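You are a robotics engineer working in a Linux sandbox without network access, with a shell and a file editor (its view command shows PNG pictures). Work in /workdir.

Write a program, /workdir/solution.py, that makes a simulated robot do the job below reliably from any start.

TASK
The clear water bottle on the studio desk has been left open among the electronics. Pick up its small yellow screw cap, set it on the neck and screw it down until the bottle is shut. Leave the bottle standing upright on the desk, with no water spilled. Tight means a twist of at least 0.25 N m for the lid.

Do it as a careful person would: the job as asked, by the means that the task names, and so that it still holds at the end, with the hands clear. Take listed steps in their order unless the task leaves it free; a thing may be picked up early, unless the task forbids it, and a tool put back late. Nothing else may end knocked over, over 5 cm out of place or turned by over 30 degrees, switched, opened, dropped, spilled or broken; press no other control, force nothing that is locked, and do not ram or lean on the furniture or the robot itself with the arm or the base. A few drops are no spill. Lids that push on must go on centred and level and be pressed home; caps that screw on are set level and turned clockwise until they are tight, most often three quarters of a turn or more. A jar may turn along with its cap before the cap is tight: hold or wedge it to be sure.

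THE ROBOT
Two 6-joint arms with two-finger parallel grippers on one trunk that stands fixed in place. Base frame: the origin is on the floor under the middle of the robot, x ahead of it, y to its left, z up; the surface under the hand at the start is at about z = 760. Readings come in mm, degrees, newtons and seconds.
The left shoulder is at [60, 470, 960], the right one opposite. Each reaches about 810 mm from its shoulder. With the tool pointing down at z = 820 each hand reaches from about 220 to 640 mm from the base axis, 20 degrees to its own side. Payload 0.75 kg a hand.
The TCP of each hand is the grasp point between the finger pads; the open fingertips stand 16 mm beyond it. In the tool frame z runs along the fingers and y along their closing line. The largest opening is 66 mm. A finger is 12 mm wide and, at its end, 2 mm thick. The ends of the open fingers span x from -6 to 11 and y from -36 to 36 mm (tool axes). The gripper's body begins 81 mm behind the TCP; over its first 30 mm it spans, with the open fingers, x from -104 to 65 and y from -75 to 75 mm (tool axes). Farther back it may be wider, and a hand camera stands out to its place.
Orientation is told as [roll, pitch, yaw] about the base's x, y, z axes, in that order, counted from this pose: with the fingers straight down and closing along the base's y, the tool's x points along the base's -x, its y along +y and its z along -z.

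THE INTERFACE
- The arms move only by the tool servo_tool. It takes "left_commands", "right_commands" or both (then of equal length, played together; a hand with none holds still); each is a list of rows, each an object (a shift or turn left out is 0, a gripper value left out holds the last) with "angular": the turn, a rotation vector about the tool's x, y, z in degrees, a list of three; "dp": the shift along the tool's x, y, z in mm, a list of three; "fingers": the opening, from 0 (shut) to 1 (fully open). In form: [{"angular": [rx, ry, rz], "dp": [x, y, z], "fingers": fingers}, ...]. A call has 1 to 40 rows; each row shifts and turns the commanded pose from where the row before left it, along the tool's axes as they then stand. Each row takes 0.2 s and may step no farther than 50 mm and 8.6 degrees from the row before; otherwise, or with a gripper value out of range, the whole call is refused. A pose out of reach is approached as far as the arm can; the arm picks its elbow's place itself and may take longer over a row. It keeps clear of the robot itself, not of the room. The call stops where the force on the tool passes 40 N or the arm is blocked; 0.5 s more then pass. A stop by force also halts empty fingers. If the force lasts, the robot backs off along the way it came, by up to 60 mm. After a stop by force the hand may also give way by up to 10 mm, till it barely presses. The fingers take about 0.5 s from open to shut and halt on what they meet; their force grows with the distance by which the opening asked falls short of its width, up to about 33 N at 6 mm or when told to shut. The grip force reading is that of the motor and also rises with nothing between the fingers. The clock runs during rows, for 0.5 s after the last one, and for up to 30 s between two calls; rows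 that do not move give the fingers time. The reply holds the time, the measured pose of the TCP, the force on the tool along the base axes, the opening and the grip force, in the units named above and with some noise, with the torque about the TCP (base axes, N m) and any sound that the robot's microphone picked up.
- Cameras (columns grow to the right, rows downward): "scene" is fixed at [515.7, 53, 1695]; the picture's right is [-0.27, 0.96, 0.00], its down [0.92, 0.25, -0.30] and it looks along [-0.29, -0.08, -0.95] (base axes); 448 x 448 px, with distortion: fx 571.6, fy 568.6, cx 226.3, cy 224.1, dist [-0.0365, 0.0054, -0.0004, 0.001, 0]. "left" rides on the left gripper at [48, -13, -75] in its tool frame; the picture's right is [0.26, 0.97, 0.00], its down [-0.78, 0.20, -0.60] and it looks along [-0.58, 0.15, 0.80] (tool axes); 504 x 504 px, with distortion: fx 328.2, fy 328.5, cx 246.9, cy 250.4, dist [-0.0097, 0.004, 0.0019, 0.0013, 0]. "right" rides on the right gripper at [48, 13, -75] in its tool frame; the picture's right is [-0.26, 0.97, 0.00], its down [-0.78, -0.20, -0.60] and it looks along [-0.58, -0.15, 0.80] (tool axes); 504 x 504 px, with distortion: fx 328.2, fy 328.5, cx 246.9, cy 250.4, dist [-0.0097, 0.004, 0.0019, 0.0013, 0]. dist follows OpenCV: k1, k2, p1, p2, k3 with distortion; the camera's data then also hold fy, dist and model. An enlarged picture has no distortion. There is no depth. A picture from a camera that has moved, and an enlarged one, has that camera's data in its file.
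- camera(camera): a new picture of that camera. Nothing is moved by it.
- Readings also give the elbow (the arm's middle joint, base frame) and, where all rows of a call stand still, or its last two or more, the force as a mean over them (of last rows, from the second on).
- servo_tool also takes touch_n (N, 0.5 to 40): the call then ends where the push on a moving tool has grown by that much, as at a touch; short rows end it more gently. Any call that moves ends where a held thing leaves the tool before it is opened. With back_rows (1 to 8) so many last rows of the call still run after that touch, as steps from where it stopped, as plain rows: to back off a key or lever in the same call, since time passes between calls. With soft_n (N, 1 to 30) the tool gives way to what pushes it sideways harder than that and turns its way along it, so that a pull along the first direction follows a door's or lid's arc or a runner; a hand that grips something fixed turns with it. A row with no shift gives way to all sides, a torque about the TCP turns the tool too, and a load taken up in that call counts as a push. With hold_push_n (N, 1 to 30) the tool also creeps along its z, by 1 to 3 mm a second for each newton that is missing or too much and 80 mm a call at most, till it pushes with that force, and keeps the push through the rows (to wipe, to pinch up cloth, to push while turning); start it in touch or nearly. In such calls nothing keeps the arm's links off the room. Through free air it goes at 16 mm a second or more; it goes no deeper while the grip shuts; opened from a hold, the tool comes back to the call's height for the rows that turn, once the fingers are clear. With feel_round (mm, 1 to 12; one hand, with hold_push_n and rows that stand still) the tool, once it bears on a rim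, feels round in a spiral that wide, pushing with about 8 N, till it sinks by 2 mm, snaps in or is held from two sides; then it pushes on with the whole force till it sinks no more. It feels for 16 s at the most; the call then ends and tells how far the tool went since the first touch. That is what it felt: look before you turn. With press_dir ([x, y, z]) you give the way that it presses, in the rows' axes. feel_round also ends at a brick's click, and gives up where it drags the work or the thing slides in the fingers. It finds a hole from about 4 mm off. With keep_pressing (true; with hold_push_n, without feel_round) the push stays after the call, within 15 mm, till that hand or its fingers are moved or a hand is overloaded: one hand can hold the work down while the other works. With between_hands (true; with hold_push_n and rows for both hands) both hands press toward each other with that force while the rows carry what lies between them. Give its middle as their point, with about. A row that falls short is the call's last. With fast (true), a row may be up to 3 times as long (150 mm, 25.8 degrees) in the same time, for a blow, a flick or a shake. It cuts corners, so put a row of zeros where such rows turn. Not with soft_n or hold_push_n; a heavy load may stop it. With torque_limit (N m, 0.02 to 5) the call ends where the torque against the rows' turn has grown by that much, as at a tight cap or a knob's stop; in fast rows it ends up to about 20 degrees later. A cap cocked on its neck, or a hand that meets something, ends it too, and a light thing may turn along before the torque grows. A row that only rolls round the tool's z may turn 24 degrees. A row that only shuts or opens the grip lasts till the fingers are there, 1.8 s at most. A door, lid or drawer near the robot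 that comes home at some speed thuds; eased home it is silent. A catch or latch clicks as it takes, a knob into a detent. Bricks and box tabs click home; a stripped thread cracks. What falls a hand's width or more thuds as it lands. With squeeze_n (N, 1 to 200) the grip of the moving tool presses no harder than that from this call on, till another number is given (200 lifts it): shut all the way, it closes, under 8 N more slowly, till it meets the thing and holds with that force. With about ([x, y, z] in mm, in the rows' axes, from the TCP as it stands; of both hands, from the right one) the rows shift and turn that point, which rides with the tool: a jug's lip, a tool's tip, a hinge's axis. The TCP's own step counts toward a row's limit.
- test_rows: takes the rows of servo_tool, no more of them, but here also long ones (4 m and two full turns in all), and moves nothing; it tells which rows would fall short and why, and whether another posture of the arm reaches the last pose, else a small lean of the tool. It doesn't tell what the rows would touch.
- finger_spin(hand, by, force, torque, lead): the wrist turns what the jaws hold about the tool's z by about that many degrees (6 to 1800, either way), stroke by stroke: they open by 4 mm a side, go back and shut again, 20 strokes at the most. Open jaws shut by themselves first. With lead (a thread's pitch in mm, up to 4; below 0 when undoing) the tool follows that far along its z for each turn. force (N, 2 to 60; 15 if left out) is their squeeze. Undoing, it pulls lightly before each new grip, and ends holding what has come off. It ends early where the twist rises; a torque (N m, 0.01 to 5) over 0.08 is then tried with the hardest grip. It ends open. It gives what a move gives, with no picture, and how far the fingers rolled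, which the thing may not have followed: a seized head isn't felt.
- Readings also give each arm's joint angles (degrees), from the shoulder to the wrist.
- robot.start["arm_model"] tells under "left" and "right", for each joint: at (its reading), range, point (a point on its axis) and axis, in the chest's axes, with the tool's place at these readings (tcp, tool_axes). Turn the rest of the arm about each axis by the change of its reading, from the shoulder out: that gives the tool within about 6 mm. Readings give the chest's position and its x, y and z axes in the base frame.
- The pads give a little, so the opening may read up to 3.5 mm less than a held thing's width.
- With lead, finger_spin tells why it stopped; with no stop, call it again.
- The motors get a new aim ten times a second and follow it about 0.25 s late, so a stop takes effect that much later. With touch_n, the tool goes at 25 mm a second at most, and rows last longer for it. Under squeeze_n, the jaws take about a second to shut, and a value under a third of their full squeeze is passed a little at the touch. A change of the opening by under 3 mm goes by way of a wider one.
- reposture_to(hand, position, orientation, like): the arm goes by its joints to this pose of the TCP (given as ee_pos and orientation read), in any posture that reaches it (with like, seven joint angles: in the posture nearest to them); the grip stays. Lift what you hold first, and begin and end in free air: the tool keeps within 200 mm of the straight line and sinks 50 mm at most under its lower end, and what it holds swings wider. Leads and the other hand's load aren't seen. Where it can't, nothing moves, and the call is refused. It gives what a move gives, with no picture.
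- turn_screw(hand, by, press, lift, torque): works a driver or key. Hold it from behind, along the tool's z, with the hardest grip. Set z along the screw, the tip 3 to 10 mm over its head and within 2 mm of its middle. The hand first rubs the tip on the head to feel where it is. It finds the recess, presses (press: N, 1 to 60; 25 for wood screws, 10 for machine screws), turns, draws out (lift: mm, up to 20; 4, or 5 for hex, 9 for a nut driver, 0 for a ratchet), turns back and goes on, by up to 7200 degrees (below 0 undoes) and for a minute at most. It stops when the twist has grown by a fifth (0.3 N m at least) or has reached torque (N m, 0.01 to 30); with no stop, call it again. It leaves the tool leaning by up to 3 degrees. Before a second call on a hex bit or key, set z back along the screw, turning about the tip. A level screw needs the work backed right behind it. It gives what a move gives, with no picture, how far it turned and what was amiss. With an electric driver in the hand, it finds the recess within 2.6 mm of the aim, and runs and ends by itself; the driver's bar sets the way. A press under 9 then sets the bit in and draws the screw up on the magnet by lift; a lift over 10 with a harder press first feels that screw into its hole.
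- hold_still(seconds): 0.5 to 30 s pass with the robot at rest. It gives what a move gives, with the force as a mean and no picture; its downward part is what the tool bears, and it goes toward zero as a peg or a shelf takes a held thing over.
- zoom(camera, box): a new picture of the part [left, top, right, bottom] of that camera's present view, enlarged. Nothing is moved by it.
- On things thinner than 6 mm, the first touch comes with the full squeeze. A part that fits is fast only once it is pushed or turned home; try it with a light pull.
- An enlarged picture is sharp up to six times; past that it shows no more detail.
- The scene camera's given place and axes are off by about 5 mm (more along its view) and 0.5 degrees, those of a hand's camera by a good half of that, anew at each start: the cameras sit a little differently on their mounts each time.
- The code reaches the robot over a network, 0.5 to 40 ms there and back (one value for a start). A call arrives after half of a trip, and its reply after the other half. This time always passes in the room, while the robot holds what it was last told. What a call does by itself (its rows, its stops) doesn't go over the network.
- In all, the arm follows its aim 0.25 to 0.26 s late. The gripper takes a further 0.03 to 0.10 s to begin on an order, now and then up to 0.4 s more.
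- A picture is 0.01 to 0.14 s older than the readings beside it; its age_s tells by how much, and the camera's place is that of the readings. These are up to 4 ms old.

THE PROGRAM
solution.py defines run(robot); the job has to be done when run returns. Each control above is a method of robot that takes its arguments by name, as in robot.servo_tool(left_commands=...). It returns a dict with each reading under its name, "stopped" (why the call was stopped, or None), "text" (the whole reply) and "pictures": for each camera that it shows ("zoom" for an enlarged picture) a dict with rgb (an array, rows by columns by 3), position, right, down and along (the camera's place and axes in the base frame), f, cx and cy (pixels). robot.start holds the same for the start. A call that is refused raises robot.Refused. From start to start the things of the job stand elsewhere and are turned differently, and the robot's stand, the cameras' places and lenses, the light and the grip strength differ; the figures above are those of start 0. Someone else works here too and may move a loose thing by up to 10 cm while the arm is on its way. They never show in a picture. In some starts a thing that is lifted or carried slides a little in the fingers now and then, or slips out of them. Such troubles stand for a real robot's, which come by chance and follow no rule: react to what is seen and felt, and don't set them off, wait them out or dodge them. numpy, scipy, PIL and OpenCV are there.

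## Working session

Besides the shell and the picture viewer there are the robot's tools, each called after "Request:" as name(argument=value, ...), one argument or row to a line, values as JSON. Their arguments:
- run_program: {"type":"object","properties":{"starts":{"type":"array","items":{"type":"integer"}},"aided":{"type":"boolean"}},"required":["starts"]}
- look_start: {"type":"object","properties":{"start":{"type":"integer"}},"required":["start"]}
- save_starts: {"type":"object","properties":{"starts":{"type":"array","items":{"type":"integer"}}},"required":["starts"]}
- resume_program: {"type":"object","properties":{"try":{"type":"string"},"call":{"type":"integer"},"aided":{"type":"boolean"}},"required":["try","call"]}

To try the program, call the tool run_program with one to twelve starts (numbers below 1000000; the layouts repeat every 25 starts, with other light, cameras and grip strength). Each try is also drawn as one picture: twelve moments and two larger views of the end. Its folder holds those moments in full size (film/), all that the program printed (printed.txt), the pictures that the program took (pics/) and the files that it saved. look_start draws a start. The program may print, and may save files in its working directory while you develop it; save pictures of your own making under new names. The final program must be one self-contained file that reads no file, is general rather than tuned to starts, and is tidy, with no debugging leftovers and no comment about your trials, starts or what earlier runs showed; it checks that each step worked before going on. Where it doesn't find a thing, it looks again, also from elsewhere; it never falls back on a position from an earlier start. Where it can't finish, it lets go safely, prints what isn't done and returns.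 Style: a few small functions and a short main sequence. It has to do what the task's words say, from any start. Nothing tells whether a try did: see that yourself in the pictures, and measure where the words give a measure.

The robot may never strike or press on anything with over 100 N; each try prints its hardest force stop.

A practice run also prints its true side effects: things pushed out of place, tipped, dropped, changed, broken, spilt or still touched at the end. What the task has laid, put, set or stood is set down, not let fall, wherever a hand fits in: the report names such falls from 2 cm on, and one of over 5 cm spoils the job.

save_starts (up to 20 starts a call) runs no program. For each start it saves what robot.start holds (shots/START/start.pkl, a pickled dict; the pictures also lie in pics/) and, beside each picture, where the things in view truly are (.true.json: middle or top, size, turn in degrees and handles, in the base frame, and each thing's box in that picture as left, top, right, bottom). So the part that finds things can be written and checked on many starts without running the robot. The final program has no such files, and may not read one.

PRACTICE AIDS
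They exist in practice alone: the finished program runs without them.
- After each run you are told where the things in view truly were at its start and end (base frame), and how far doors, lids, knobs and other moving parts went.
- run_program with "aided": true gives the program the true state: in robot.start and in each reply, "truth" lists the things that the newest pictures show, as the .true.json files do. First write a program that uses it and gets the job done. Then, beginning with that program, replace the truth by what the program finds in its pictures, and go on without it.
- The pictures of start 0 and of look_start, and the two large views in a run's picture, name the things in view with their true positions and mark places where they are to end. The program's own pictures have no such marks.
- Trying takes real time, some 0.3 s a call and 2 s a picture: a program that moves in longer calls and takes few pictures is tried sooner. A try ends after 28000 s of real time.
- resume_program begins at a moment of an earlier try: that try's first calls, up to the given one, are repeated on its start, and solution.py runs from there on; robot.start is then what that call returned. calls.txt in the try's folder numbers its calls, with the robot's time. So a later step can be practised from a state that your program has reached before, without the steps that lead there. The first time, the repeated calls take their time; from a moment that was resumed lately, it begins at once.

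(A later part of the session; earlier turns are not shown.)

```bash
cd /workdir; cat dev/p2_hand.py
```

```text
# ---------------------------------------------------------------- one arm with its camera

class Hand:
    """Places are in the frame of this arm's own readings. Its wrist truly stands some degrees off: that is skew."""

    JOINTS = [0, 1, 3, 4, 5, 6]
    NUDGE = np.array([0.07, 0.5, 0.14, 0.14, 0.14, 0.14])  # least change of aim for a joint that sticks

    def __init__(self, robot, side):
        self.robot, self.side = robot, side
        model, chest = robot.start["arm_model"][side], np.array(robot.start["chest axes"]).T
        origin = np.array(robot.start["chest position"])
        self.home, self.limits = np.array(model["at"])[self.JOINTS], np.array(model["range"])[self.JOINTS]
        self.pivots = np.array(model["point"])[self.JOINTS] @ chest.T + origin
        self.axes = unit(np.array(model["axis"])[self.JOINTS] @ chest.T)
        self.home_pose = chest @ model["tcp"] + origin, chest @ np.array(model["tool_axes"]).T
        self.shoulder = self.pivots[1]
        self.skew = np.eye(3)
        self.read(robot.start, anew=True)
        pic = robot.start["pictures"][side]
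        self.lens = {**pic, **{k: self.rotation.T @ pic[k] for k in ("right", "down", "along")},
                     "position": self.to_tool(pic["position"])}
        self.lens["position"] = self.lens["position"] + mount_error(self.lens)

    def read(self, reply, anew=False):
        """Take over a reply's readings; with anew, the commanded pose is no longer known any better than they."""
        side = self.side
        self.position = np.array(reply[side + "_ee_pos"], float)
        turned = Rotation.from_euler("xyz", reply[side + "_orientation"], degrees=True).as_matrix()
        self.rotation = self.skew @ turned @ TOOL_DOWN
        self.joints = np.array(reply[side + "_joint angles"])[self.JOINTS]
        self.width = reply[side + "_width"]
        self.twist = -np.array(reply[side + "_wrist_torque"]) @ self.rotation[:, 2]
        if anew:
            self.aim, self.aim_rotation = self.position, self.rotation
        return reply

    def to_tool(self, point):
        return (point - self.position) @ self.rotation

    def to_base(self, point):
        return self.position + self.rotation @ point

    def error(self, position, rotation):
        """The shift and the turn that the tool still lacks of a pose."""
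        return position - self.position, turn_between(self.rotation, rotation)

    def kinematics(self, joints):
        """The tool's place, its orientation and the Jacobian (mm and degrees per degree)."""
        rotation, shift, axes, pivots = np.eye(3), np.zeros(3), [], []
        for axis, pivot, change in zip(self.axes, self.pivots, joints - self.home):
            axes.append(rotation @ axis)
            pivots.append(rotation @ pivot + shift)
            rotation = rotation @ turn(axis * change)
            shift = pivots[-1] - rotation @ pivot
        position = rotation @ self.home_pose[0] + shift
        jacobian = np.vstack([np.radians(np.cross(axes, position - pivots)).T, np.transpose(axes)])
        return position, rotation @ self.home_pose[1], jacobian

    def posture(self, position, rotation, like):
        """Joint angles near these that reach a pose well inside the joints' ranges, or None."""
        joints = np.array(like, float)
        for _ in range(40):
            here, turned, jacobian = self.kinematics(joints)
            error = np.r_[position - here, turn_between(turned, rotation)]
            if np.abs(error).max() < 0.05:
                joints = (joints + 180) % 360 - 180
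                inside = np.all(joints > self.limits[:, 0] + 5) and np.all(joints < self.limits[:, 1] - 5)
                return joints if inside else None
            change = np.linalg.solve(jacobian.T @ jacobian + 1e-3 * np.eye(6), jacobian.T @ error)
            joints += change * min(1, 20 / np.abs(change).max())
        return None

    def along_rows(self, shift):
        return self.skew @ shift @ self.aim_rotation

    def servo(self, rows, **options):
        reply = self.robot.servo_tool(**{self.side + "_commands": rows}, **options)
        return self.read(reply, anew=bool(reply["stopped"]) or "out of reach" in reply["text"] or "hold_push_n" in options)

    def shift(self, shift=(0, 0, 0), twist=(0, 0, 0), step=30.0, pace=8.0, rest=0, **options):
        """Shift and turn the commanded pose (base axes) in even rows. Tells why it stopped short, if it did."""
        shift, twist = np.array(shift, float), np.array(twist, float)
        count = int(np.clip(np.ceil(max(np.linalg.norm(shift) / step, np.linalg.norm(twist) / pace)), 1, 40))
        rows = []
        for _ in range(count):
            rows.append({"dp": (self.along_rows(shift) / count).tolist(),
                         "angular": (twist @ self.aim_rotation / count).tolist()})
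            self.aim_rotation = turn(twist / count) @ self.aim_rotation
        self.aim = self.aim + shift
        return self.servo(rows + [{}] * rest, **options)["stopped"]

    def move(self, position, rotation=None, **options):
        """A straight move through free air."""
        twist = np.zeros(3) if rotation is None else turn_between(self.aim_rotation, rotation)
        stopped = self.shift(position - self.aim, twist, **options)
        if stopped:
            raise Trouble(f"the {self.side} hand was held up: {stopped}")

    def steer(self, position, rotation, **options):
        """Like move, but the command keeps the lead that it has over the tool."""
        self.move(self.aim + position - self.position, rotation @ self.rotation.T @ self.aim_rotation, **options)

    def withdraw(self, position):
        """Go to a free place; a stop by the joints' friction doesn't end that."""
        for _ in range(3):
            if not self.shift(position - self.position, step=12):
                return

    def settle(self, position, rotation, within=(1.0, 1.0, 2.0), degrees=1.0, fine=False):
        """Work off the joints' friction till the tool reads within so much (tool axes) of a pose.

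        The shoulder sticks worst; small errors, and with fine all errors, are left to the other joints.
        """
        asked = before = np.zeros(6)
        weights = np.array([1, 1, 1, 0.3, 0.3, 0.3])
        for _ in range(16):
            error = np.concatenate(self.error(position, rotation))
            if np.all(np.abs(error[:3] @ rotation) <= within) and (fine or np.linalg.norm(error[3:]) <= degrees):
                return True
            jacobian = self.kinematics(self.joints)[2]
            change = np.linalg.lstsq(jacobian, error, rcond=1e-3)[0]
            if fine or abs(change[1]) < 0.4 * degrees:
                change = np.linalg.lstsq(weights[:, None] * jacobian * [1, 0, 1, 1, 1, 1], weights * error, rcond=1e-3)[0]
            stuck = (change * asked > 0) & (np.abs(change) > 0.7 * np.abs(before)) & (np.abs(change) > 0.4 * self.NUDGE)
            before = change
            asked = np.where(stuck, np.sign(change) * np.maximum(np.abs(change), self.NUDGE), change)
            self.shift(*np.split(jacobian @ asked, 2), step=10)
        return False

    def lower(self, position, rotation, within):
        """Let the tool down over a place till it bears lightly on something, steering it on the way."""
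        still = 0
        for _ in range(12):
            height, (shift, twist) = self.position[2], self.error(position, rotation)
            if still >= 3 and np.linalg.norm(shift * FLAT) < within:
                return
            self.shift(shift * FLAT, twist, rest=2, hold_push_n=3, press_dir=self.along_rows(-UP).tolist())
            still = still + 1 if height - self.position[2] < 1 else 0

    def grip(self, opening, squeeze=200):
        self.servo([{"fingers": opening / 66}, {}, {}], squeeze_n=squeeze)
        return self.width

    def swing(self, position, rotation, like):
        """Go by the joints to a pose, in the posture nearest to these angles."""
        rotation = self.skew.T @ rotation
        joints = self.posture(position, rotation, like)
        if joints is None:
            raise Trouble(f"the {self.side} arm can't reach its place")
        with warnings.catch_warnings():  # a level tool's roll and yaw are not unique
            warnings.simplefilter("ignore")
            orientation = Rotation.from_matrix(rotation @ TOOL_DOWN).as_euler("xyz", degrees=True)
        self.read(self.robot.reposture_to(hand=self.side, position=position.tolist(), orientation=orientation.tolist(),
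                                          like=np.insert(joints, 2, 0).tolist()), anew=True)

    def picture(self, points):
        """An enlarged picture of these points."""
        pose = {k: self.rotation @ self.lens[k] for k in ("right", "down", "along")}
        pose["position"] = self.to_base(self.lens["position"])
        reply = self.robot.zoom(camera=self.side, box=zoom_box({**self.lens, **pose}, points))
        return {**reply["pictures"]["zoom"], **pose}

    def spot(self, shape, guess, spread, behind=None):
        """A picture of the space within spread of a guess, and the likeliest place of a part in it or None."""
        half = np.broadcast_to(spread, 3)
        pic = self.picture(guess + BOX * (half + [17, 17, 8]))
        centre, contrast = search(pic, shape, grid(guess, half, 2.0 + half[0] / 60), behind)
        return pic, centre if contrast > 0.2 else None

    def look(self, shape, guess, spread, level=False, behind=None):
        """The middle of a part, or None. With level, the part is known to stand upright and tells the skew."""
        pic, centre = self.spot(shape, guess, spread, behind)
        if centre is None:
            return None
        fits = [fit(pic, shape, centre + farther * (centre - pic["position"]), level, behind) for farther in (0, 0.08, -0.08)]
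        share, centre, axis = max(fits, key=lambda f: f.share)
        if share < 0.6 or angle(axis, UP) > 15:
            return None
        upright = lean(axis).T
        self.skew, self.rotation, self.aim_rotation = (upright @ r for r in (self.skew, self.rotation, self.aim_rotation))
        return self.position + upright @ (centre - self.position)
```

```bash
cd /workdir; cat dev/p3_task.py
```

```text
# ---------------------------------------------------------------- finding things

LEFTWARD = np.array([0.0, 1.0, 0.0])
FROM_ABOVE = turn(90 * UP) @ TOOL_DOWN  # the right hand, its camera looking to the left
VANTAGES = np.array([(400, -190, 1070), (330, -120, 1070), (430, -360, 1070), (350, -500, 1070)], float)
PATCHES = [(x, y) for y in (40, -120, -280, 200, -440) for x in (420, 270, 570)]


def see(hand, shape, guess, spread, **options):
    centre = hand.look(shape, guess, spread, **options)
    if centre is None:
        raise Trouble(f"the {hand.side} hand lost sight of the {shape.name}")
    return centre


def aloft(right, point):
    """The place over a point, or as near as the right arm gets to it, that is clear of the bottle."""
    away = (point - right.shoulder)[:2]
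    return np.r_[right.shoulder[:2] + away * min(1, 470 / np.linalg.norm(away)), 1050]


def find(right, shape):
    """Search the desk patch by patch, from one vantage after another."""
    right.move(aloft(right, right.position))
    for vantage in VANTAGES:
        right.move(vantage, FROM_ABOVE)
        for patch in PATCHES:
            centre = right.spot(shape, np.r_[patch, shape.z], (90, 90, 14))[1]
            if centre is not None:
                centre = right.look(shape, centre, 25, level=shape is RING)
            if centre is not None and abs(centre[2] - shape.z) < 30:
                return centre
    raise Trouble(f"the {shape.name} is not to be seen")


# ---------------------------------------------------------------- the bottle (left hand)

REACH_IN = heading(-80)
FROM_SIDE = np.column_stack([UP, np.cross(REACH_IN, UP), REACH_IN])  # the left hand, its camera on top
SIDE_JOINTS = (50, 0, 130, -30, -50, -160)
LEFT_REST = np.array([330.0, 300.0, 1090.0])
NECK, SHOULDER = 1.0, 25.0  # below the ring: where the bottle is carried, and where it is held against the twist
LIFT = 20.0


def reach_bottle(left, place):
    """Bring the open fingers round the bottle's neck."""
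    left.swing(place - 130 * REACH_IN + 105 * UP, FROM_SIDE, SIDE_JOINTS)
    ring = see(left, RING, place, 60)
    for back, above, spread in ((100, 75, 25), (25, 35, 14)):
        left.move(ring - back * REACH_IN + above * UP, FROM_SIDE)
        ring = see(left, RING, ring, spread, level=True)
    left.move(ring - 7 * UP, FROM_SIDE, step=10)


def ring_at_hand(left):
    return see(left, RING, np.r_[left.position[:2], RING.z], (30, 30, 14))


def grip_bottle(left, ring, below):
    left.settle(ring - below * UP, FROM_SIDE, (2, 1, 2), fine=True)
    if not 18 < left.grip(0) < 45:
        raise Trouble("the left hand missed the bottle")


def hangs_by(left):
    """How far the gripped bottle's ring is below the fingers."""
    ring = left.spot(RING, left.position - 10 * UP, (2, 2, 24))[1]
    note('   hangs', None if ring is None else ring - left.position, _C[0], left.position, left.width, _truth())
    return np.inf if ring is None else (left.position - ring)[2]


def lift_over(left, way):
    """Lift the gripped bottle a little, take it along this way and stand it down: at once, if it slides."""
    start, rotation = left.position + LIFT * UP, left.rotation
    left.settle(start, rotation, (4, 8, 8), 2)
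    left.shift(-8 * UP)  # takes back the command's lead, or the arm would leap as it sets off
    for share in np.linspace(0, 1, 2 + int(np.linalg.norm(way) / 25))[1:]:
        if hangs_by(left) > 7 or left.shift(*left.error(start + share * way, rotation), step=8):
            break
    if left.width > 15 and hangs_by(left) < 14:  # otherwise it is on the desk already
        left.lower(left.position, rotation, 8)
    left.grip(66)


def carry_bottle(left, shift):
    """Stand the bottle so far from where it is. Gives the place of its ring."""
    ring = ring_at_hand(left)
    goal = ring + shift
    for _ in range(10):
        way = (goal - ring) * FLAT
        if np.linalg.norm(way) < 15:
            return ring
        grip_bottle(left, ring, NECK)
        lift_over(left, way)
        ring = ring_at_hand(left)
    raise Trouble("the bottle won't be carried")


# ---------------------------------------------------------------- the cap (right hand)

CAP_IN_HAND = np.array([0.0, 0.0, 13.5])
WAITING_Y = -320.0  # where the right hand keeps out of the bottle's way
PITCH = 3.0


def holds_cap(right):
    return 26 < right.width < 34


def held_cap(right):
    if not holds_cap(right):
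        raise Trouble("the cap is not in the hand")
    return see(right, CAP, right.to_base(CAP_IN_HAND), 6)


def grip_cap(right, shape, cap, rotation):
    for _ in range(3):
        right.settle(cap - rotation @ CAP_IN_HAND, rotation, (0.7, 0.8, 1), fine=True)
        cap = see(right, shape, cap, 6)
        if np.all(np.abs(right.to_tool(cap) - CAP_IN_HAND) < 1.5):
            break
    right.grip(0)


def pick_cap(right, cap):
    right.move(aloft(right, cap - 100 * LEFTWARD), FROM_ABOVE)
    right.move(cap - 100 * LEFTWARD + 110 * UP)
    cap = see(right, CAP, cap, 40)
    for back, above, spread in ((100, 50, 12), (0, 45, 10), (0, 25, 6)):
        right.steer(cap - back * LEFTWARD + above * UP, FROM_ABOVE)
        right.settle(cap - back * LEFTWARD + above * UP, FROM_ABOVE, (2, 2, 4))
        cap = see(right, CAP, cap, spread, level=back > 0)
    right.steer(cap - FROM_ABOVE @ CAP_IN_HAND, FROM_ABOVE, step=5)
    grip_cap(right, CAP, cap, FROM_ABOVE)
    right.move(right.aim + 35 * UP, step=10)
    held_cap(right)


def put_down_cap(right):
    right.withdraw(right.position + 30 * UP)
    right.withdraw(np.r_[right.position[0], WAITING_Y, right.position[2]])
    right.withdraw(np.r_[right.position[:2], CAP.z + 45])
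    right.lower(right.position, right.rotation, 8)


def twist_cap(right, by, **options):
    """Turn the held cap clockwise along its thread. Tells whether the twist stopped it."""
    down = right.aim_rotation[:, 2]
    return right.shift(by * PITCH / 360 * down, by * down, pace=5, **options)


def lower_cap(right, ring):
    """Line the held cap up with the neck by eye and let it down. Gives its place in the hand."""
    right.move(ring + 5 * LEFTWARD + 65 * UP, FROM_ABOVE)
    right.settle(ring + 5 * LEFTWARD + 56 * UP, FROM_ABOVE, (3, 3, 5), 1.5)
    cap = held_cap(right)
    ring, in_hand = see(right, RING, ring, 10, behind=cap), right.to_tool(cap)
    right.lower(ring - FROM_ABOVE @ in_hand, FROM_ABOVE, 1.0)
    note('touch', right.to_base(in_hand) - ring, right.position)
    return in_hand


def set_cap(right, place):
    """Start the cap on the thread; a light pull tells that it has caught. Gives the cap's place."""
    right.move(np.r_[right.aim[:2], place[2] + 75])
    right.move(place - 110 * LEFTWARD + 75 * UP)
    ring = see(right, RING, place, 40, behind=held_cap(right))
    for attempt in range(4):
        in_hand = lower_cap(right, ring)
        if attempt:
            right.servo([{}] * 5, hold_push_n=5, feel_round=5)
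        twist_cap(right, 120, hold_push_n=3, torque_limit=0.25, about=in_hand.tolist())
        cap = right.to_base(in_hand)
        right.servo([{}] * 15, hold_push_n=3, press_dir=right.along_rows(UP).tolist())
        note('seated', cap - ring, 'pulled', right.to_base(in_hand) - cap, right.width)
        if (right.to_base(in_hand) - cap)[2] < 6 or not holds_cap(right):
            return cap
    raise Trouble("the cap doesn't take the thread")


def regrip(right, cap):
    """Let go of the cap on the neck, wind the wrist back and take the cap anew."""
    position, rotation = right.position, right.rotation
    right.grip(50)
    right.settle(position, rotation, (3, 3, 3), fine=True)
    back = right.joints[5] + 165
    right.shift(twist=-back * right.aim_rotation[:, 2], pace=20)
    grip_cap(right, SHUT, cap, turn(back * UP) @ rotation)


def screw_down(right, cap):
    """Run the cap down in long strokes, then nip it up in short ones. Gives the twist that it took."""
    regrip(right, cap)
    twists = []
    for _ in range(50):
        if right.joints[5] > (165 if twists else 125) or not holds_cap(right):
            regrip(right, cap)
        stopped = twist_cap(right, 4, rest=3) if twists else twist_cap(right, 40, rest=3, torque_limit=0.25)
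        note('turn', right.joints[5] + 165, right.twist, right.width, right.position, _LOG[-1][2]['left_wrist_torque'][2])
        twists = twists + [right.twist] if stopped or right.twist > 0.17 else []
        if twists and (twists[-1] > 0.45 or len(twists) > 8 and np.median(twists[-5:]) > 0.33):
            return max(twists)
    raise Trouble("the cap is on the bottle, but not tight")


# ---------------------------------------------------------------- the job

RIGHT_REACH = 505.0  # from its shoulder, with the hand over the bottle


def work_place(right, bottle, cap):
    """A place for the bottle that both arms reach. Between the bottle's x and the cap's there is desk."""
    x = np.clip(410, *sorted((bottle[0], cap[0])))
    return np.array([x, right.shoulder[1] + np.sqrt(RIGHT_REACH ** 2 - (x - right.shoulder[0]) ** 2), RING.z])


def bring_together(left, right):
    """Take the cap in the right hand, and hold the bottle at the work place with the left. Gives that place."""
    left.swing(LEFT_REST, TOOL_DOWN, left.home)
    bottle, cap = find(right, RING), find(right, CAP)
    place = work_place(right, bottle, cap)
    note('found', bottle, cap, 'work', place)
    right.move(VANTAGES[2])
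    reach_bottle(left, bottle)
    if np.linalg.norm((bottle - cap)[:2]) < 155:  # no room for the right hand
        aside = (cap[1] + 175 - bottle[1]) * LEFTWARD
        carry_bottle(left, aside)
        bottle = bottle + aside
    pick_cap(right, cap)
    right.move(np.r_[place[0], WAITING_Y, right.aim[2]])
    grip_bottle(left, carry_bottle(left, place - bottle), SHOULDER)
    return place


def let_go(left, right):
    """Open both hands and take them clear of the bottle."""
    right.grip(66)
    right.withdraw(right.position + 50 * UP)
    right.withdraw(right.position - 100 * LEFTWARD)
    right.withdraw(aloft(right, right.position))
    left.grip(66)
    if left.position[2] < 1040:
        left.withdraw(np.r_[(left.position - 130 * REACH_IN)[:2], 1060])


def put_cap_on(left, right):
    """Get the cap onto the thread, beginning afresh whenever a thing has moved or slipped."""
    for _ in range(6):
        try:
            return set_cap(right, bring_together(left, right))
        except (Trouble, right.robot.Refused) as trouble:
            note('TROUBLE', trouble, _truth())
            print(f"Starting over: {trouble}.")
            if holds_cap(right):
                put_down_cap(right)
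            let_go(left, right)
    raise Trouble("the cap is not on the bottle")


def run(robot):
    left, right = Hand(robot, "left"), Hand(robot, "right")
    try:
        cap = put_cap_on(left, right)
        twist = screw_down(right, cap)
    except (Trouble, robot.Refused) as trouble:
        let_go(left, right)
        print(f"Not done: {trouble}.")
        return
    let_go(left, right)
    right.shift(twist=turn_between(right.rotation, FROM_ABOVE))
    if right.look(SHUT, cap, 25) is None:
        print("The cap was turned tight, but the bottle is not seen standing in its place.")
    else:
        print(f"The bottle is shut and stands upright; the last twist read {twist:.2f} N m.")
```

```bash
cd /workdir; cat dev/proxy.py; cat dev/sm.py; cat dev/ori.py; cat runs/017_start36/notes.txt | cut -c1-260 | head -60; ls runs/017_start36 runs/017_start36/film; cat runs/017_start36/printed.txt
```

```text
# ---- development logging only ----
import pickle as _pk, sys as _sys, traceback as _tb
np.set_printoptions(precision=1, suppress=True, linewidth=220)
_LOG = []; _NOTES = []; _FITS = []; _LAST = {}
def note(*a):
    _NOTES.append('[%d t%.0f] ' % (len(_LOG) - 1, _LAST.get('time', 0)) + ' '.join(('%.2f' % x if isinstance(x, float) else str(x)) for x in a))
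def _truth():
    return ' '.join('%s(%d %d %d t%s y%d f%d)' % (n[:1], *t['centre'], t['tilt'], t['yaw'], t['foot_top_z'][0]) for n, t in _LAST.get('things', {}).items())
class _Proxy:
    def __init__(s, robot):
        s._r = robot; s.start = robot.start; s.Refused = robot.Refused; _LOG.append(('start', {}, robot.start))
    def __getattr__(s, name):
        f = getattr(s._r, name)
        def call(**k):
            r = f(**k); _LOG.append((name, k, r))
            if 'time' in r: _LAST['time'] = r['time']
            if 'truth' in r: _LAST['things'] = {t['name']: t for t in r['truth'] if t['name'] in ('lid', 'water bottle')}
            if 'time' in r:
                extra = [l[:260] for l in r['text'].split('\n') if not l.startswith(('time', 'left_', 'right_', 'chest', 'right joints', 'left joints', 'stops so far', 'head pan'))]
                if extra: note('   TEXT', name, extra)
            return r
        return call
_fit = fit; _TRY = []
def fit(*a, **k):
    f = _fit(*a, **k); _TRY.append((f, a)); return f
_search = search; _C = [0]
def search(*a, **k):
    r = _search(*a, **k); _C[0] = float(r[1]); return r
_look = Hand.look
def _l(self, shape, guess, spread, **k):
    del _TRY[:]
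    r = _look(self, shape, guess, spread, **k); by = _sys._getframe(1).f_code.co_name
    if by == 'see': by = _sys._getframe(2).f_code.co_name
    if _TRY:
        f, a = max(_TRY, key=lambda t: t[0].share)
        _FITS.append(dict(call=len(_LOG) - 1, pic=a[0], shape=shape.name, guess=guess, spread=spread, centre=f.centre, axis=f.axis, share=f.share, k=k, by=by))
        note(' ', by, self.side[0], shape.name[0], r, 'tool', self.to_tool(f.centre if r is None else r), *(['tilt', np.degrees(f.axis[:2]), 'skew', turn_between(np.eye(3), self.skew)] if k.get('level') else []), 'c', _C[0], 'sh', [int(100 * t[0].share) for t in _TRY], '|', _truth())
    else: note(' ', by, self.side[0], shape.name[0], 'NOTHING at', guess, _C[0], '|', _truth())
    return r
Hand.look = _l
_settle = Hand.settle
def _s(self, p, R, *a, **k):
    n = len(_LOG); ok = _settle(self, p, R, *a, **k)
    note('  settle', self.side, ok, len(_LOG) - n, 'err', (p - self.position) @ R, turn_between(self.rotation, R), 'at', self.position, 'q', self.joints); return ok
Hand.settle = _s
_grip = Hand.grip
def _g(self, *a, **k):
    w = _grip(self, *a, **k); note('  grip', self.side, a, k, w, 'force', _LOG[-1][2][self.side + '_gripper_force']); return w
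Hand.grip = _g
_run = run
def run(robot):
    try:
        _run(_Proxy(robot))
    except BaseException:
        note(_tb.format_exc()); print(_tb.format_exc().strip().split('\n')[-1])
    finally:
        _pk.dump(_LOG, open('calls.pkl', 'wb')); _pk.dump(_FITS, open('fits.pkl', 'wb')); open('notes.txt', 'w').write('\n'.join(_NOTES) + '\n')
import sys,re,glob
for d in sorted(glob.glob(f'/workdir/runs/{sys.argv[1]}_start*'),key=lambda d:int(d.split('start')[-1])):
    L=open(d+'/notes.txt').read().split('\n')
    g=[l.split()[-1] for l in L if 'grip right (0,)' in l][:1]+[l.split()[-1] for l in L if 'grip left (0,)' in l][:1]
    tw=[l.split() for l in L if re.search(r'\] turn ',l)]
    print('==',d.split('/')[-1],'grip',g,'turned',tw[-1][3] if tw else None,'twists',' '.join(t[4] for t in tw), L[-2][:14])
    for l in L:
        if re.search(r'TROUBLE|Trouble|Error|Refused|NOTHING| None |settle \w+ False|TEXT|seated',l) and 'torque grew' not in l and 'head pan' not in l and ' find ' not in l: print('    ',l[:int(sys.argv[2]) if len(sys.argv)>2 else 200])
import pickle,sys,numpy as np
sys.path.insert(0,'/workdir/dev')
from p1_vision import *
np.set_printoptions(precision=1, suppress=True, linewidth=200)
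log=pickle.load(open(sys.argv[1]+'/calls.pkl','rb'))
R_IN=heading(-80); FS=np.column_stack([UP, np.cross(R_IN, UP), R_IN])
for i,(n,k,r) in enumerate(log):
    if not int(sys.argv[2])<=i<=int(sys.argv[3]): continue
    if 'left_commands' in k:
        R=Rotation.from_euler('xyz',r['left_orientation'],degrees=True).as_matrix()@TOOL_DOWN
        print(i,len(k['left_commands']),','.join(x[:4] for x in k if 'commands' not in x),np.array(r['left_ee_pos']),'rot',turn_between(FS,R),'w',r['left_width'],'F',np.array(r['left_force']).round(),(r['stopped'] or '')[:60])
    elif 'truth' in r: print(i,' '.join('%s(%d %d %d t%s y%d f%d)' % (t['name'][:1], *t['centre'], t['tilt'], t['yaw'], t['foot_top_z'][0]) for t in r['truth'] if t['name'] in ('water bottle',)))
[5 t6]   find r b [407.   21.9 963.9] tool [-213.1   -4.9  105.3] tilt [ 1.2 -0.7] skew [-0.7 -1.2  0. ] c 0.79 sh [96, 96, 97] | w(415 24 866 t0 y-18 f760) l(340 -20 766 t0 y-90 f760)
[9 t8]   find r c [333.7 -19.2 766.1] tool [-171.7   62.7  303.7] c 0.96 sh [93, 93, 92] | w(415 24 866 t0 y-18 f760) l(340 -20 766 t0 y-90 f760)
[9 t8] found [407.   21.9 963.9] [333.7 -19.2 766.1] work [ 407.  -103.2  955. ]
[12 t14]   reach_bottle l b [431.3  35.2 963.7] tool [-103.   -25.4  121. ] c 0.79 sh [94, 96, 94] | w(415 24 866 t0 y-18 f760) l(340 -20 766 t0 y-90 f760)
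[14 t16]   reach_bottle l b [436.7  33.8 962.6] tool [-69.4  -5.  104.8] tilt [2.6 0.2] skew [ 0.2 -2.6  0. ] c 0.87 sh [97, 97, 97] | w(415 24 866 t0 y-18 f760) l(340 -20 766 t0 y-90 f760)
[16 t17]   reach_bottle l b [433.4  31.8 960.8] tool [-32.2   0.2  27.9] tilt [ 0.2 -0.4] skew [-0.2 -2.8  0. ] c 0.78 sh [98, 98, 98] | w(415 24 866 t0 y-18 f760) l(340 -20 766 t0 y-90 f760)
[18 t19]   ring_at_hand l b [432.7  31.7 959.4] tool [11.6 -1.4  3.3] c 0.74 sh [94, 94, 94] | w(415 24 866 t0 y-18 f760) l(340 -20 766 t0 y-90 f760)
[19 t21]   settle left True 1 err [ 0.9 -0.4 -0.9] [0.9 0.3 0.6] at [432.4  30.7 957.5] q [  35.5   33.4  104.2  -53.5  -61.8 -144.6]
[20 t22]   grip left (0,) {} 22.10 force 33.20
[23 t25]   settle left True 3 err [-3.3  0.6 -0.9] [-0.1  0.2 -0. ] at [433.2  29.7 981.1] q [  35.6   30.4  103.7  -54.9  -59.7 -141.9]
[25 t26]    hangs [0.  0.  0.6] 0.64 [433.5  29.5 982.9] 22.20 w(419 21 892 t2 y-18 f783) l(340 -20 766 t0 y-90 f760)
[27 t27]    hangs [0.  0.  0.6] 0.60 [432.6  50.4 970.9] 22.20 w(415 42 880 t1 y-18 f772) l(340 -20 766 t0 y-90 f760)
[29 t28]    hangs None 0.00 [434.1  76.5 989.4] 0.00 w(416 48 866 t0 y-17 f760) l(340 -20 766 t0 y-90 f760)
[30 t30]   grip left (66,) {} 66.10 force 0.20
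[31 t30]   ring_at_hand l b [434.4  56.3 960.9] tool [-29.5   3.2  19.4] c 0.76 sh [92, 92, 92] | w(416 48 866 t0 y-17 f760) l(340 -20 766 t0 y-90 f760)
[35 t34]   settle left True 4 err [-0.4 -0.6  0.5] [-6.3 -1.2 -4.4] at [433.7  56.7 960.3] q [  34.2   26.3  110.   -55.9  -52.9 -142.3]
[36 t35]   grip left (0,) {} 23.70 force 33.00
[41 t38]    TEXT servo_tool ['stopped in row 1 (left hand): the held thing left the tool; the commanded pose is now the measured one']
[44 t41]   settle left True 8 err [-1.9  0.4 -0.2] [-0.5 -0.3 -0.6] at [434.   56.2 983.1] q [  34.4   23.   109.5  -58.   -50.1 -138.3]
[46 t41]    hangs None 0.00 [434.8  56.1 980.5] 0.00 w(417 47 865 t0 y-17 f758) l(340 -20 766 t0 y-90 f760)
[47 t43]   grip left (66,) {} 66.00 force 0.30
[48 t43]   ring_at_hand l b [404.6  48.8 963.1] tool [-18.4  31.3   1.4] c 0.72 sh [70, 70, 70] | w(401 43 867 t9 y-17 f756) l(340 -20 766 t0 y-90 f760)
[59 t52]    TEXT servo_tool ['stopped in row 1 (left hand): the force on the tool passed its limit at 51 N (the readings are from after the stop); the commanded pose is now the measured one']
[64 t57]   settle left False 16 err [-5.9 -0.6 -0.8] [-13.1  -2.9 -10.2] at [404.2  47.9 968. ] q [  40.7   18.5  115.3  -49.9  -38.8 -143.3]
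[65 t58]   grip left (0,) {} 0.00 force 25.80
[65 t58] TROUBLE the left hand missed the bottle w(401 44 864 t10 y-19 f752) l(340 -20 766 t0 y-90 f760)
[66 t59]   grip right (66,) {} 66.10 force 0.00
[70 t66]   grip left (66,) {} 66.30 force 0.30
[86 t76]   find r b None tool [-408.8   99.   122.2] tilt [-5.3 21.5] skew [-0.7 -1.2  0. ] c 0.30 sh [100, 96, 93] | w(345 161 791 t90 y34 f745) l(340 -20 766 t0 y-90 f760)
[103 t81]   find r b None tool [-356.5   60.3  105.8] tilt [-0.7  0.6] skew [-0.7 -1.2  0. ] c 0.30 sh [29, 29, 25] | w(345 161 791 t90 y34 f745) l(340 -20 766 t0 y-90 f760)
[110 t86]   find r b None tool [-481.1  103.1  109. ] tilt [-5.2 17.7] skew [-0.7 -1.2  0. ] c 0.31 sh [87, 94, 74] | w(345 161 791 t90 y34 f745)
[112 t86]   find r b None tool [-477.2  106.7  108.4] tilt [-4.9 17.7] skew [-0.7 -1.2  0. ] c 0.30 sh [82, 97, 73] | w(345 161 791 t90 y34 f745)
[122 t86]   find r b None tool [-502.9  106.9  117.2] tilt [-4.9 17. ] skew [-0.7 -1.2  0. ] c 0.29 sh [96, 97, 81] | w(345 161 791 t90 y34 f745)
[130 t92]   find r b None tool [-563.2   67.1  121.3] tilt [-4.9 15.5] skew [-0.7 -1.2  0. ] c 0.27 sh [31, 97, 34] | w(345 161 791 t90 y34 f745)
[139 t92]   find r b None tool [-607.1  -50.5  115.7] tilt [-0.4  1.3] skew [-0.7 -1.2  0. ] c 0.23 sh [17, 16, 22] | w(345 161 791 t90 y34 f745)
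[144 t92] TROUBLE the bottle is not to be seen w(345 161 791 t90 y34 f745)
[145 t97]   grip right (66,) {} 66.10 force 0.10
[149 t104]   grip left (66,) {} 66.20 force 0.00
[164 t108]   find r b None tool [-377.4   89.8  108. ] tilt [-5.7 22.1] skew [-0.7 -1.2  0. ] c 0.31 sh [97, 97, 46] | w(345 161 791 t90 y34 f745) l(340 -20 766 t0 y-90 f760)
[181 t113]   find r b None tool [-332.7   57.    89.2] tilt [-2.2  0.3] skew [-0.7 -1.2  0. ] c 0.29 sh [26, 25, 24] | w(345 161 791 t90 y34 f745) l(340 -20 766 t0 y-90 f760)
[188 t118]   find r b None tool [-466.9  101.8  104.1] tilt [-5.1 17.7] skew [-0.7 -1.2  0. ] c 0.30 sh [79, 94, 74] | w(345 161 791 t90 y34 f745)
[190 t118]   find r b None tool [-481.1  103.5  109. ] tilt [-5.  17.3] skew [-0.7 -1.2  0. ] c 0.29 sh [96, 100, 36] | w(345 161 791 t90 y34 f745)
[199 t118]   find r b None tool [-470.   102.8  105.4] tilt [-5.  17.1] skew [-0.7 -1.2  0. ] c 0.30 sh [100, 97, 58] | w(345 161 791 t90 y34 f745)
[201 t118]   find r b None tool [-506.3  113.8  118.8] tilt [-4.6 16.9] skew [-0.7 -1.2  0. ] c 0.31 sh [94, 97, 58] | w(345 161 791 t90 y34 f745)
[209 t124]   find r b None tool [-545.8   68.6  114.5] tilt [-5.  15.5] skew [-0.7 -1.2  0. ] c 0.31 sh [48, 97, 34] | w(345 161 791 t90 y34 f745)
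[213 t124]   find r b None tool [-333.2   32.5   93.8] tilt [ 5.  -4.1] skew [-0.7 -1.2  0. ] c 0.26 sh [34, 34, 32] | w(345 161 791 t90 y34 f745)
[223 t124] TROUBLE the bottle is not to be seen w(345 161 791 t90 y34 f745)
[224 t129]   grip right (66,) {} 66.10 force 0.00
[228 t136]   grip left (66,) {} 66.20 force 0.10
[243 t141]   find r b None tool [-405.    97.7  119.6] tilt [-5.3 21.4] skew [-0.7 -1.2  0. ] c 0.31 sh [87, 100, 20] | w(345 161 791 t90 y34 f745) l(340 -20 766 t0 y-90 f760)
[260 t145]   find r b None tool [-344.4   61.   102. ] tilt [-1.2  0.6] skew [-0.7 -1.2  0. ] c 0.31 sh [29, 24, 22] | w(345 161 791 t90 y34 f745) l(340 -20 766 t0 y-90 f760)
[267 t149]   find r b None tool [-473.   106.9  107.2] tilt [-5.  17.7] skew [-0.7 -1.2  0. ] c 0.31 sh [67, 96, 74] | w(345 161 791 t90 y34 f745)
[269 t149]   find r b None tool [-462.1  102.3  103.2] tilt [-5.3 17.9] skew [-0.7 -1.2  0. ] c 0.28 sh [65, 96, 63] | w(345 161 791 t90 y34 f745)
[278 t149]   find r b None tool [-481.3  110.9  110.7] tilt [-4.6 17.5] skew [-0.7 -1.2  0. ] c 0.28 sh [96, 94, 86] | w(345 161 791 t90 y34 f745)
[280 t149]   find r b None tool [-475.8  110.2  108.9] tilt [-4.7 17.5] skew [-0.7 -1.2  0. ] c 0.27 sh [100, 97, 87] | w(345 161 791 t90 y34 f745)
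[288 t156]   find r b None tool [-554.6   71.6  117.2] tilt [-4.6 15.1] skew [-0.7 -1.2  0. ] c 0.28 sh [75, 84, 30] | w(345 161 791 t90 y34 f745)
[292 t156]   find r b None tool [-404.9   39.1  124.8] tilt [ 3.  -8.6] skew [-0.7 -1.2  0. ] c 0.25 sh [34, 35, 32] | w(345 161 791 t90 y34 f745)
[298 t156]   find r b None tool [-720.   -58.   148.4] tilt [-0.5  2.3] skew [-0.7 -1.2  0. ] c 0.23 sh [21, 22, 18] | w(345 161 791 t90 y34 f745)
[300 t156]   find r b None tool [-618.5   78.3  137.7] tilt [-4.6 14.3] skew [-0.7 -1.2  0. ] c 0.23 sh [94, 39, 83] | w(345 161 791 t90 y34 f745)
[304 t156] TROUBLE the bottle is not to be seen w(345 161 791 t90 y34 f745)
runs/017_start36:
calls.pkl
calls.txt
film
film.png
fits.pkl
notes.txt
pics
printed.txt
solution.py

runs/017_start36/film:
00_0s.png
01_19s.png
02_36s.png
03_53s.png
04_73s.png
05_89s.png
06_108s.png
07_127s.png
08_149s.png
09_176s.png
10_208s.png
11_241s.png
Starting over: the left hand missed the bottle.
Starting over: the bottle is not to be seen.
Starting over: the bottle is not to be seen.
Starting over: the bottle is not to be seen.
Starting over: the bottle is not to be seen.
Starting over: the bottle is not to be seen.
Not done: the cap is not on the bottle.
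```

```bash
cd /workdir; python3 dev/sm.py 017 170
```

```text
== 017_start16 grip ['23.40', '23.20'] turned 158.30 twists 0.05 0.08 0.08 0.45 [164 t177]   r
     [86 t81]    hangs None 0.02 [408.7  10.9 986.9] 0.00 w(416 20 866 t0 y-29 f760) l(404 -318 797 t1 y-92 f791)
     [137 t137] seated [ 5.3 -1.4 15.3] pulled [-1.1 -0.9  0.6] 30.60
== 017_start18 grip ['33.50', '33.80'] turned 150.80 twists 0.10 0.08 0.07 -0.14 0.31 0.41 0.47 [122 t131]   r
     [89 t88] seated [ 4.  -5.1 17.2] pulled [-0.5 -0.8  0.6] 30.40
== 017_start19 grip ['31.90', '31.90'] turned 186.60 twists 0.03 0.09 0.08 0.13 -0.11 0.44 0.50 [127 t138]   r
     [97 t94] seated [ 6.2 -0.3 16.2] pulled [-2.  -1.3  0.9] 30.10
== 017_start20 grip ['30.90', '31.20'] turned 143.20 twists 0.13 0.09 0.08 -0.23 0.47 [165 t173]   r
     [120 t121] seated [-5.5  0.3 16.1] pulled [-2.4 -1.6  0.4] 30.00
     [138 t138]   settle right False 16 err [-1.3 -0.   2.2] [ 0.7 -1.  -0.5] at [ 403.6 -109.2  988. ] q [  45.7   28.6   62.8    1.8   88.  -166.7]
== 017_start21 grip ['24.20', '23.50'] turned 144.50 twists 0.13 0.15 0.09 -0.24 0.52 [159 t169]   r
     [133 t131] seated [ 2.6  2.9 14.9] pulled [-1.1 -0.9  0.8] 30.70
== 017_start23 grip ['24.40', '23.80'] turned 150.40 twists 0.06 0.11 0.07 -0.06 0.34 0.30 0.46 [203 t206]   r
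     [176 t168] seated [-1.8 -2.8 12.9] pulled [-1.4 -0.1  0.8] 30.60
== 017_start24 grip ['33.60', '32.90'] turned 233.30 twists 0.05 0.06 0.09 0.07 0.10 -0.17 0.33 0.41 0.50 [129 t142]   r
     [91 t89] seated [-6.7 -6.6 17.3] pulled [-1.7 -1.1  0.5] 30.40
== 017_start27 grip ['33.00', '33.00'] turned 149.10 twists 0.15 0.08 0.10 -0.28 0.39 0.48 [146 t157]   r
     [63 t57]    hangs None 0.01 [391.8 -31.5 979.6] 0.20 w(396 -36 867 t2 y6 f759) l(404 -319 789 t1 y-92 f783)
     [116 t115] seated [10.  -0.1 15.8] pulled [-0.9 -0.5  0.5] 30.30
== 017_start32 grip ['32.70', '32.60'] turned 145.70 twists 0.10 0.09 0.09 -0.19 0.38 0.48 [133 t142]   r
     [97 t96] seated [ 1.7 -3.  16.6] pulled [-1.6 -0.5  0.4] 30.50
== 017_start34 grip ['32.60', '32.90'] turned 146.40 twists 0.13 0.15 0.11 -0.24 0.41 0.51 [140 t146]   r
     [96 t95] seated [ 2.5  0.5 18.8] pulled [-0.7 -0.1  0.1] 30.10
     [116 t113]   settle right False 16 err [-0.2  0.3 -1.5] [ 0.9 -0.9 -0. ] at [ 415.5 -108.2  980.9] q [  46.3   31.7   59.    -2.1   89.6 -165.5]
== 017_start36 grip ['33.20'] turned None twists  [474 t241]   g
     [29 t28]    hangs None 0.00 [434.1  76.5 989.4] 0.00 w(416 48 866 t0 y-17 f760) l(340 -20 766 t0 y-90 f760)
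     [41 t38]    TEXT servo_tool ['stopped in row 1 (left hand): the held thing left the tool; the commanded pose is now the measured one']
     [46 t41]    hangs None 0.00 [434.8  56.1 980.5] 0.00 w(417 47 865 t0 y-17 f758) l(340 -20 766 t0 y-90 f760)
     [59 t52]    TEXT servo_tool ['stopped in row 1 (left hand): the force on the tool passed its limit at 51 N (the readings are from after the stop); the commanded pose is n
     [64 t57]   settle left False 16 err [-5.9 -0.6 -0.8] [-13.1  -2.9 -10.2] at [404.2  47.9 968. ] q [  40.7   18.5  115.3  -49.9  -38.8 -143.3]
     [65 t58] TROUBLE the left hand missed the bottle w(401 44 864 t10 y-19 f752) l(340 -20 766 t0 y-90 f760)
     [144 t92] TROUBLE the bottle is not to be seen w(345 161 791 t90 y34 f745)
     [223 t124] TROUBLE the bottle is not to be seen w(345 161 791 t90 y34 f745)
     [304 t156] TROUBLE the bottle is not to be seen w(345 161 791 t90 y34 f745)
     [384 t189] TROUBLE the bottle is not to be seen w(345 161 791 t90 y34 f745)
     [464 t221] TROUBLE the bottle is not to be seen w(345 161 791 t90 y34 f745)
== 017_start47 grip ['26.20', '25.90'] turned 145.70 twists 0.05 0.01 0.10 -0.16 0.37 0.48 [184 t184]   r
     [80 t74]    hangs None 0.00 [ 508.1  149.3 1000. ] 0.10 w(490 135 867 t0 y-132 f760) l(404 -318 792 t3 y-90 f785)
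     [142 t135] seated [-1.2 -3.1 14.2] pulled [-0.6 -0.3  0.4] 30.20
```

```bash
cd /workdir; python3 dev/ori.py runs/017_start36 16 72
```

```text
16 w(415 24 866 t0 y-18 f760)
17 6  [430.6  34.8 947.8] rot [ 0.8  3.5 -0.2] w 66.0 F [-10.   7.   4.] 
18 w(415 24 866 t0 y-18 f760)
19 2  [432.4  30.7 957.5] rot [-0.7  2.5 -0.6] w 66.0 F [-9.  7.  6.] 
20 3 sque [432.5  30.4 957.8] rot [-0.7  2.3 -0.5] w 22.1 F [-6.  6.  5.] 
21 2  [432.6  30.3 957.8] rot [ 0.4  3.  -0.6] w 22.1 F [  1.  -1. -11.] 
22 2  [433.2  29.5 966.4] rot [-0.1  4.  -0.6] w 22.2 F [ -1.   0. -14.] 
23 2  [433.2  29.7 981.1] rot [-0.7  2.1 -0.5] w 22.2 F [ 10.  -4. -13.] 
24 1  [433.5  29.5 982.9] rot [-1.1  1.4 -0.4] w 22.2 F [ 3. -2. -6.] 
25 w(419 21 892 t2 y-18 f783)
26 3  [432.6  50.4 970.9] rot [-0.8  2.9 -0.6] w 22.2 F [ 12. -10. -14.] 
27 w(415 42 880 t1 y-18 f772)
28 4  [434.1  76.5 989.4] rot [-1.6  1.3 -0.6] w 0.0 F [11. -8. -7.] 
29 w(416 48 866 t0 y-17 f760)
30 3 sque [433.7  76.9 989.7] rot [-1.7  1.3 -0.6] w 66.1 F [11. -8. -7.] 
31 w(416 48 866 t0 y-17 f760)
32 4  [432.6  58.2 963. ] rot [5.7 3.3 3.6] w 66.1 F [ 3. -0. -5.] 
33 1  [433.4  56.8 956.9] rot [7.4 4.  4.6] w 66.1 F [ 2. -1. -6.] 
34 1  [433.9  56.7 957.3] rot [7.2 4.1 4.7] w 66.1 F [-1.  0. -6.] 
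35 1  [433.7  56.7 960.3] rot [6.6 4.  4.2] w 66.1 F [-3.  1. -6.] 
36 3 sque [433.5  56.5 961.2] rot [6.5 4.  4.1] w 23.7 F [-1. -0. -0.] 
37 2  [434.3  55.6 971.6] rot [6.8 4.6 4. ] w 24.2 F [  0.   1. -10.] 
38 1  [433.6  55.8 977. ] rot [7.2 4.2 3.8] w 22.3 F [  2.  -1. -14.] 
39 1  [434.4  56.6 988.4] rot [5.4 3.3 3.8] w 22.9 F [ 1. -2. -7.] 
40 1  [435.2  56.2 989.4] rot [6.  3.2 4.7] w 0.0 F [13. -7. -7.] 
41 1  [434.4  56.4 987.9] rot [6.3 3.4 4.6] w 0.0 F [-2.  0.  0.] stopped in row 1 (left hand): the held thing left the tool; 
42 1  [434.9  56.  986.1] rot [6.9 3.5 5. ] w 0.0 F [ 5. -1.  1.] 
43 1  [433.   55.9 985.7] rot [6.7 3.6 4.5] w 0.0 F [ 0. -2.  6.] 
44 1  [434.   56.2 983.1] rot [7.  4.2 4.7] w 0.0 F [ 3. -1.  2.] 
45 1  [434.8  56.1 980.5] rot [6.9 4.  4.8] w 0.0 F [ 1. -1.  8.] 
46 w(417 47 865 t0 y-17 f758)
47 3 sque [435.1  56.4 981.3] rot [6.4 4.6 5. ] w 66.0 F [-3.  0. 10.] 
48 w(401 43 867 t9 y-17 f756)
49 4  [405.2  44.1 973.3] rot [4.2 4.4 4.2] w 66.1 F [ 4. -5. 15.] 
50 2  [400.2  45.2 971.3] rot [5.4 3.9 3.5] w 66.1 F [ 3. -7. 17.] 
51 2  [401.7  46.3 969.3] rot [6.6 4.1 4.1] w 66.1 F [-6. -2. 22.] 
52 1  [405.   47.9 968.7] rot [7.4 4.5 5.1] w 66.1 F [-9.  2. 26.] 
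53 1  [407.   48.5 968.6] rot [8.1 4.5 5.7] w 66.1 F [-8.  2. 28.] 
54 1  [405.1  46.4 967.5] rot [8.4 4.6 5.7] w 66.1 F [-2. -5. 32.] 
55 1  [405.1  46.  966.9] rot [8.7 4.5 5.9] w 66.1 F [-1. -5. 33.] 
56 1  [404.3  47.4 966.9] rot [9.  4.2 6. ] w 66.1 F [  4. -10.  36.] 
57 1  [403.4  47.3 966.1] rot [9.4 3.9 5.7] w 66.1 F [-6. -4. 37.] 
58 1  [403.9  48.3 965.5] rot [10.   4.3  6.1] w 66.1 F [-2. -6. 40.] 
59 1  [403.1  46.7 972.5] rot [8.8 4.8 6.1] w 66.1 F [-3.  2.  5.] stopped in row 1 (left hand): the force on the tool passed i
60 2  [405.4  47.7 973.8] rot [9.9 4.6 7.1] w 66.1 F [ 2. -1.  8.] 
61 2  [404.9  46.8 972.4] rot [11.3  4.5  7.9] w 66.1 F [ 2. -2. 13.] 
62 2  [404.3  45.8 970.6] rot [12.3  4.8  8.4] w 66.1 F [ 1. -3. 17.] 
63 1  [403.6  46.1 969.4] rot [13.1  5.1  9.1] w 66.1 F [ 4. -7. 21.] 
64 1  [404.2  47.9 968. ] rot [13.5  5.6  9.8] w 66.1 F [ 2. -6. 24.] 
65 3 sque [410.6  53.1 973.2] rot [14.4  1.8 10.4] w 0.0 F [ 1. -1. 28.] 
66 w(401 44 864 t9 y-18 f752)
67 w(401 44 864 t9 y-18 f752)
68 w(402 44 864 t9 y-18 f752)
69 w(402 44 864 t9 y-18 f752)
70 3 sque [406.2  51.2 970.1] rot [14.3  4.  10.1] w 66.3 F [-5. -2. 28.] 
71 14  [ 383.2  187.3 1006.7] rot [20.8  4.9 10. ] w 66.2 F [11. -7. -3.] 
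72 w(345 161 791 t90 y34 f745)
```

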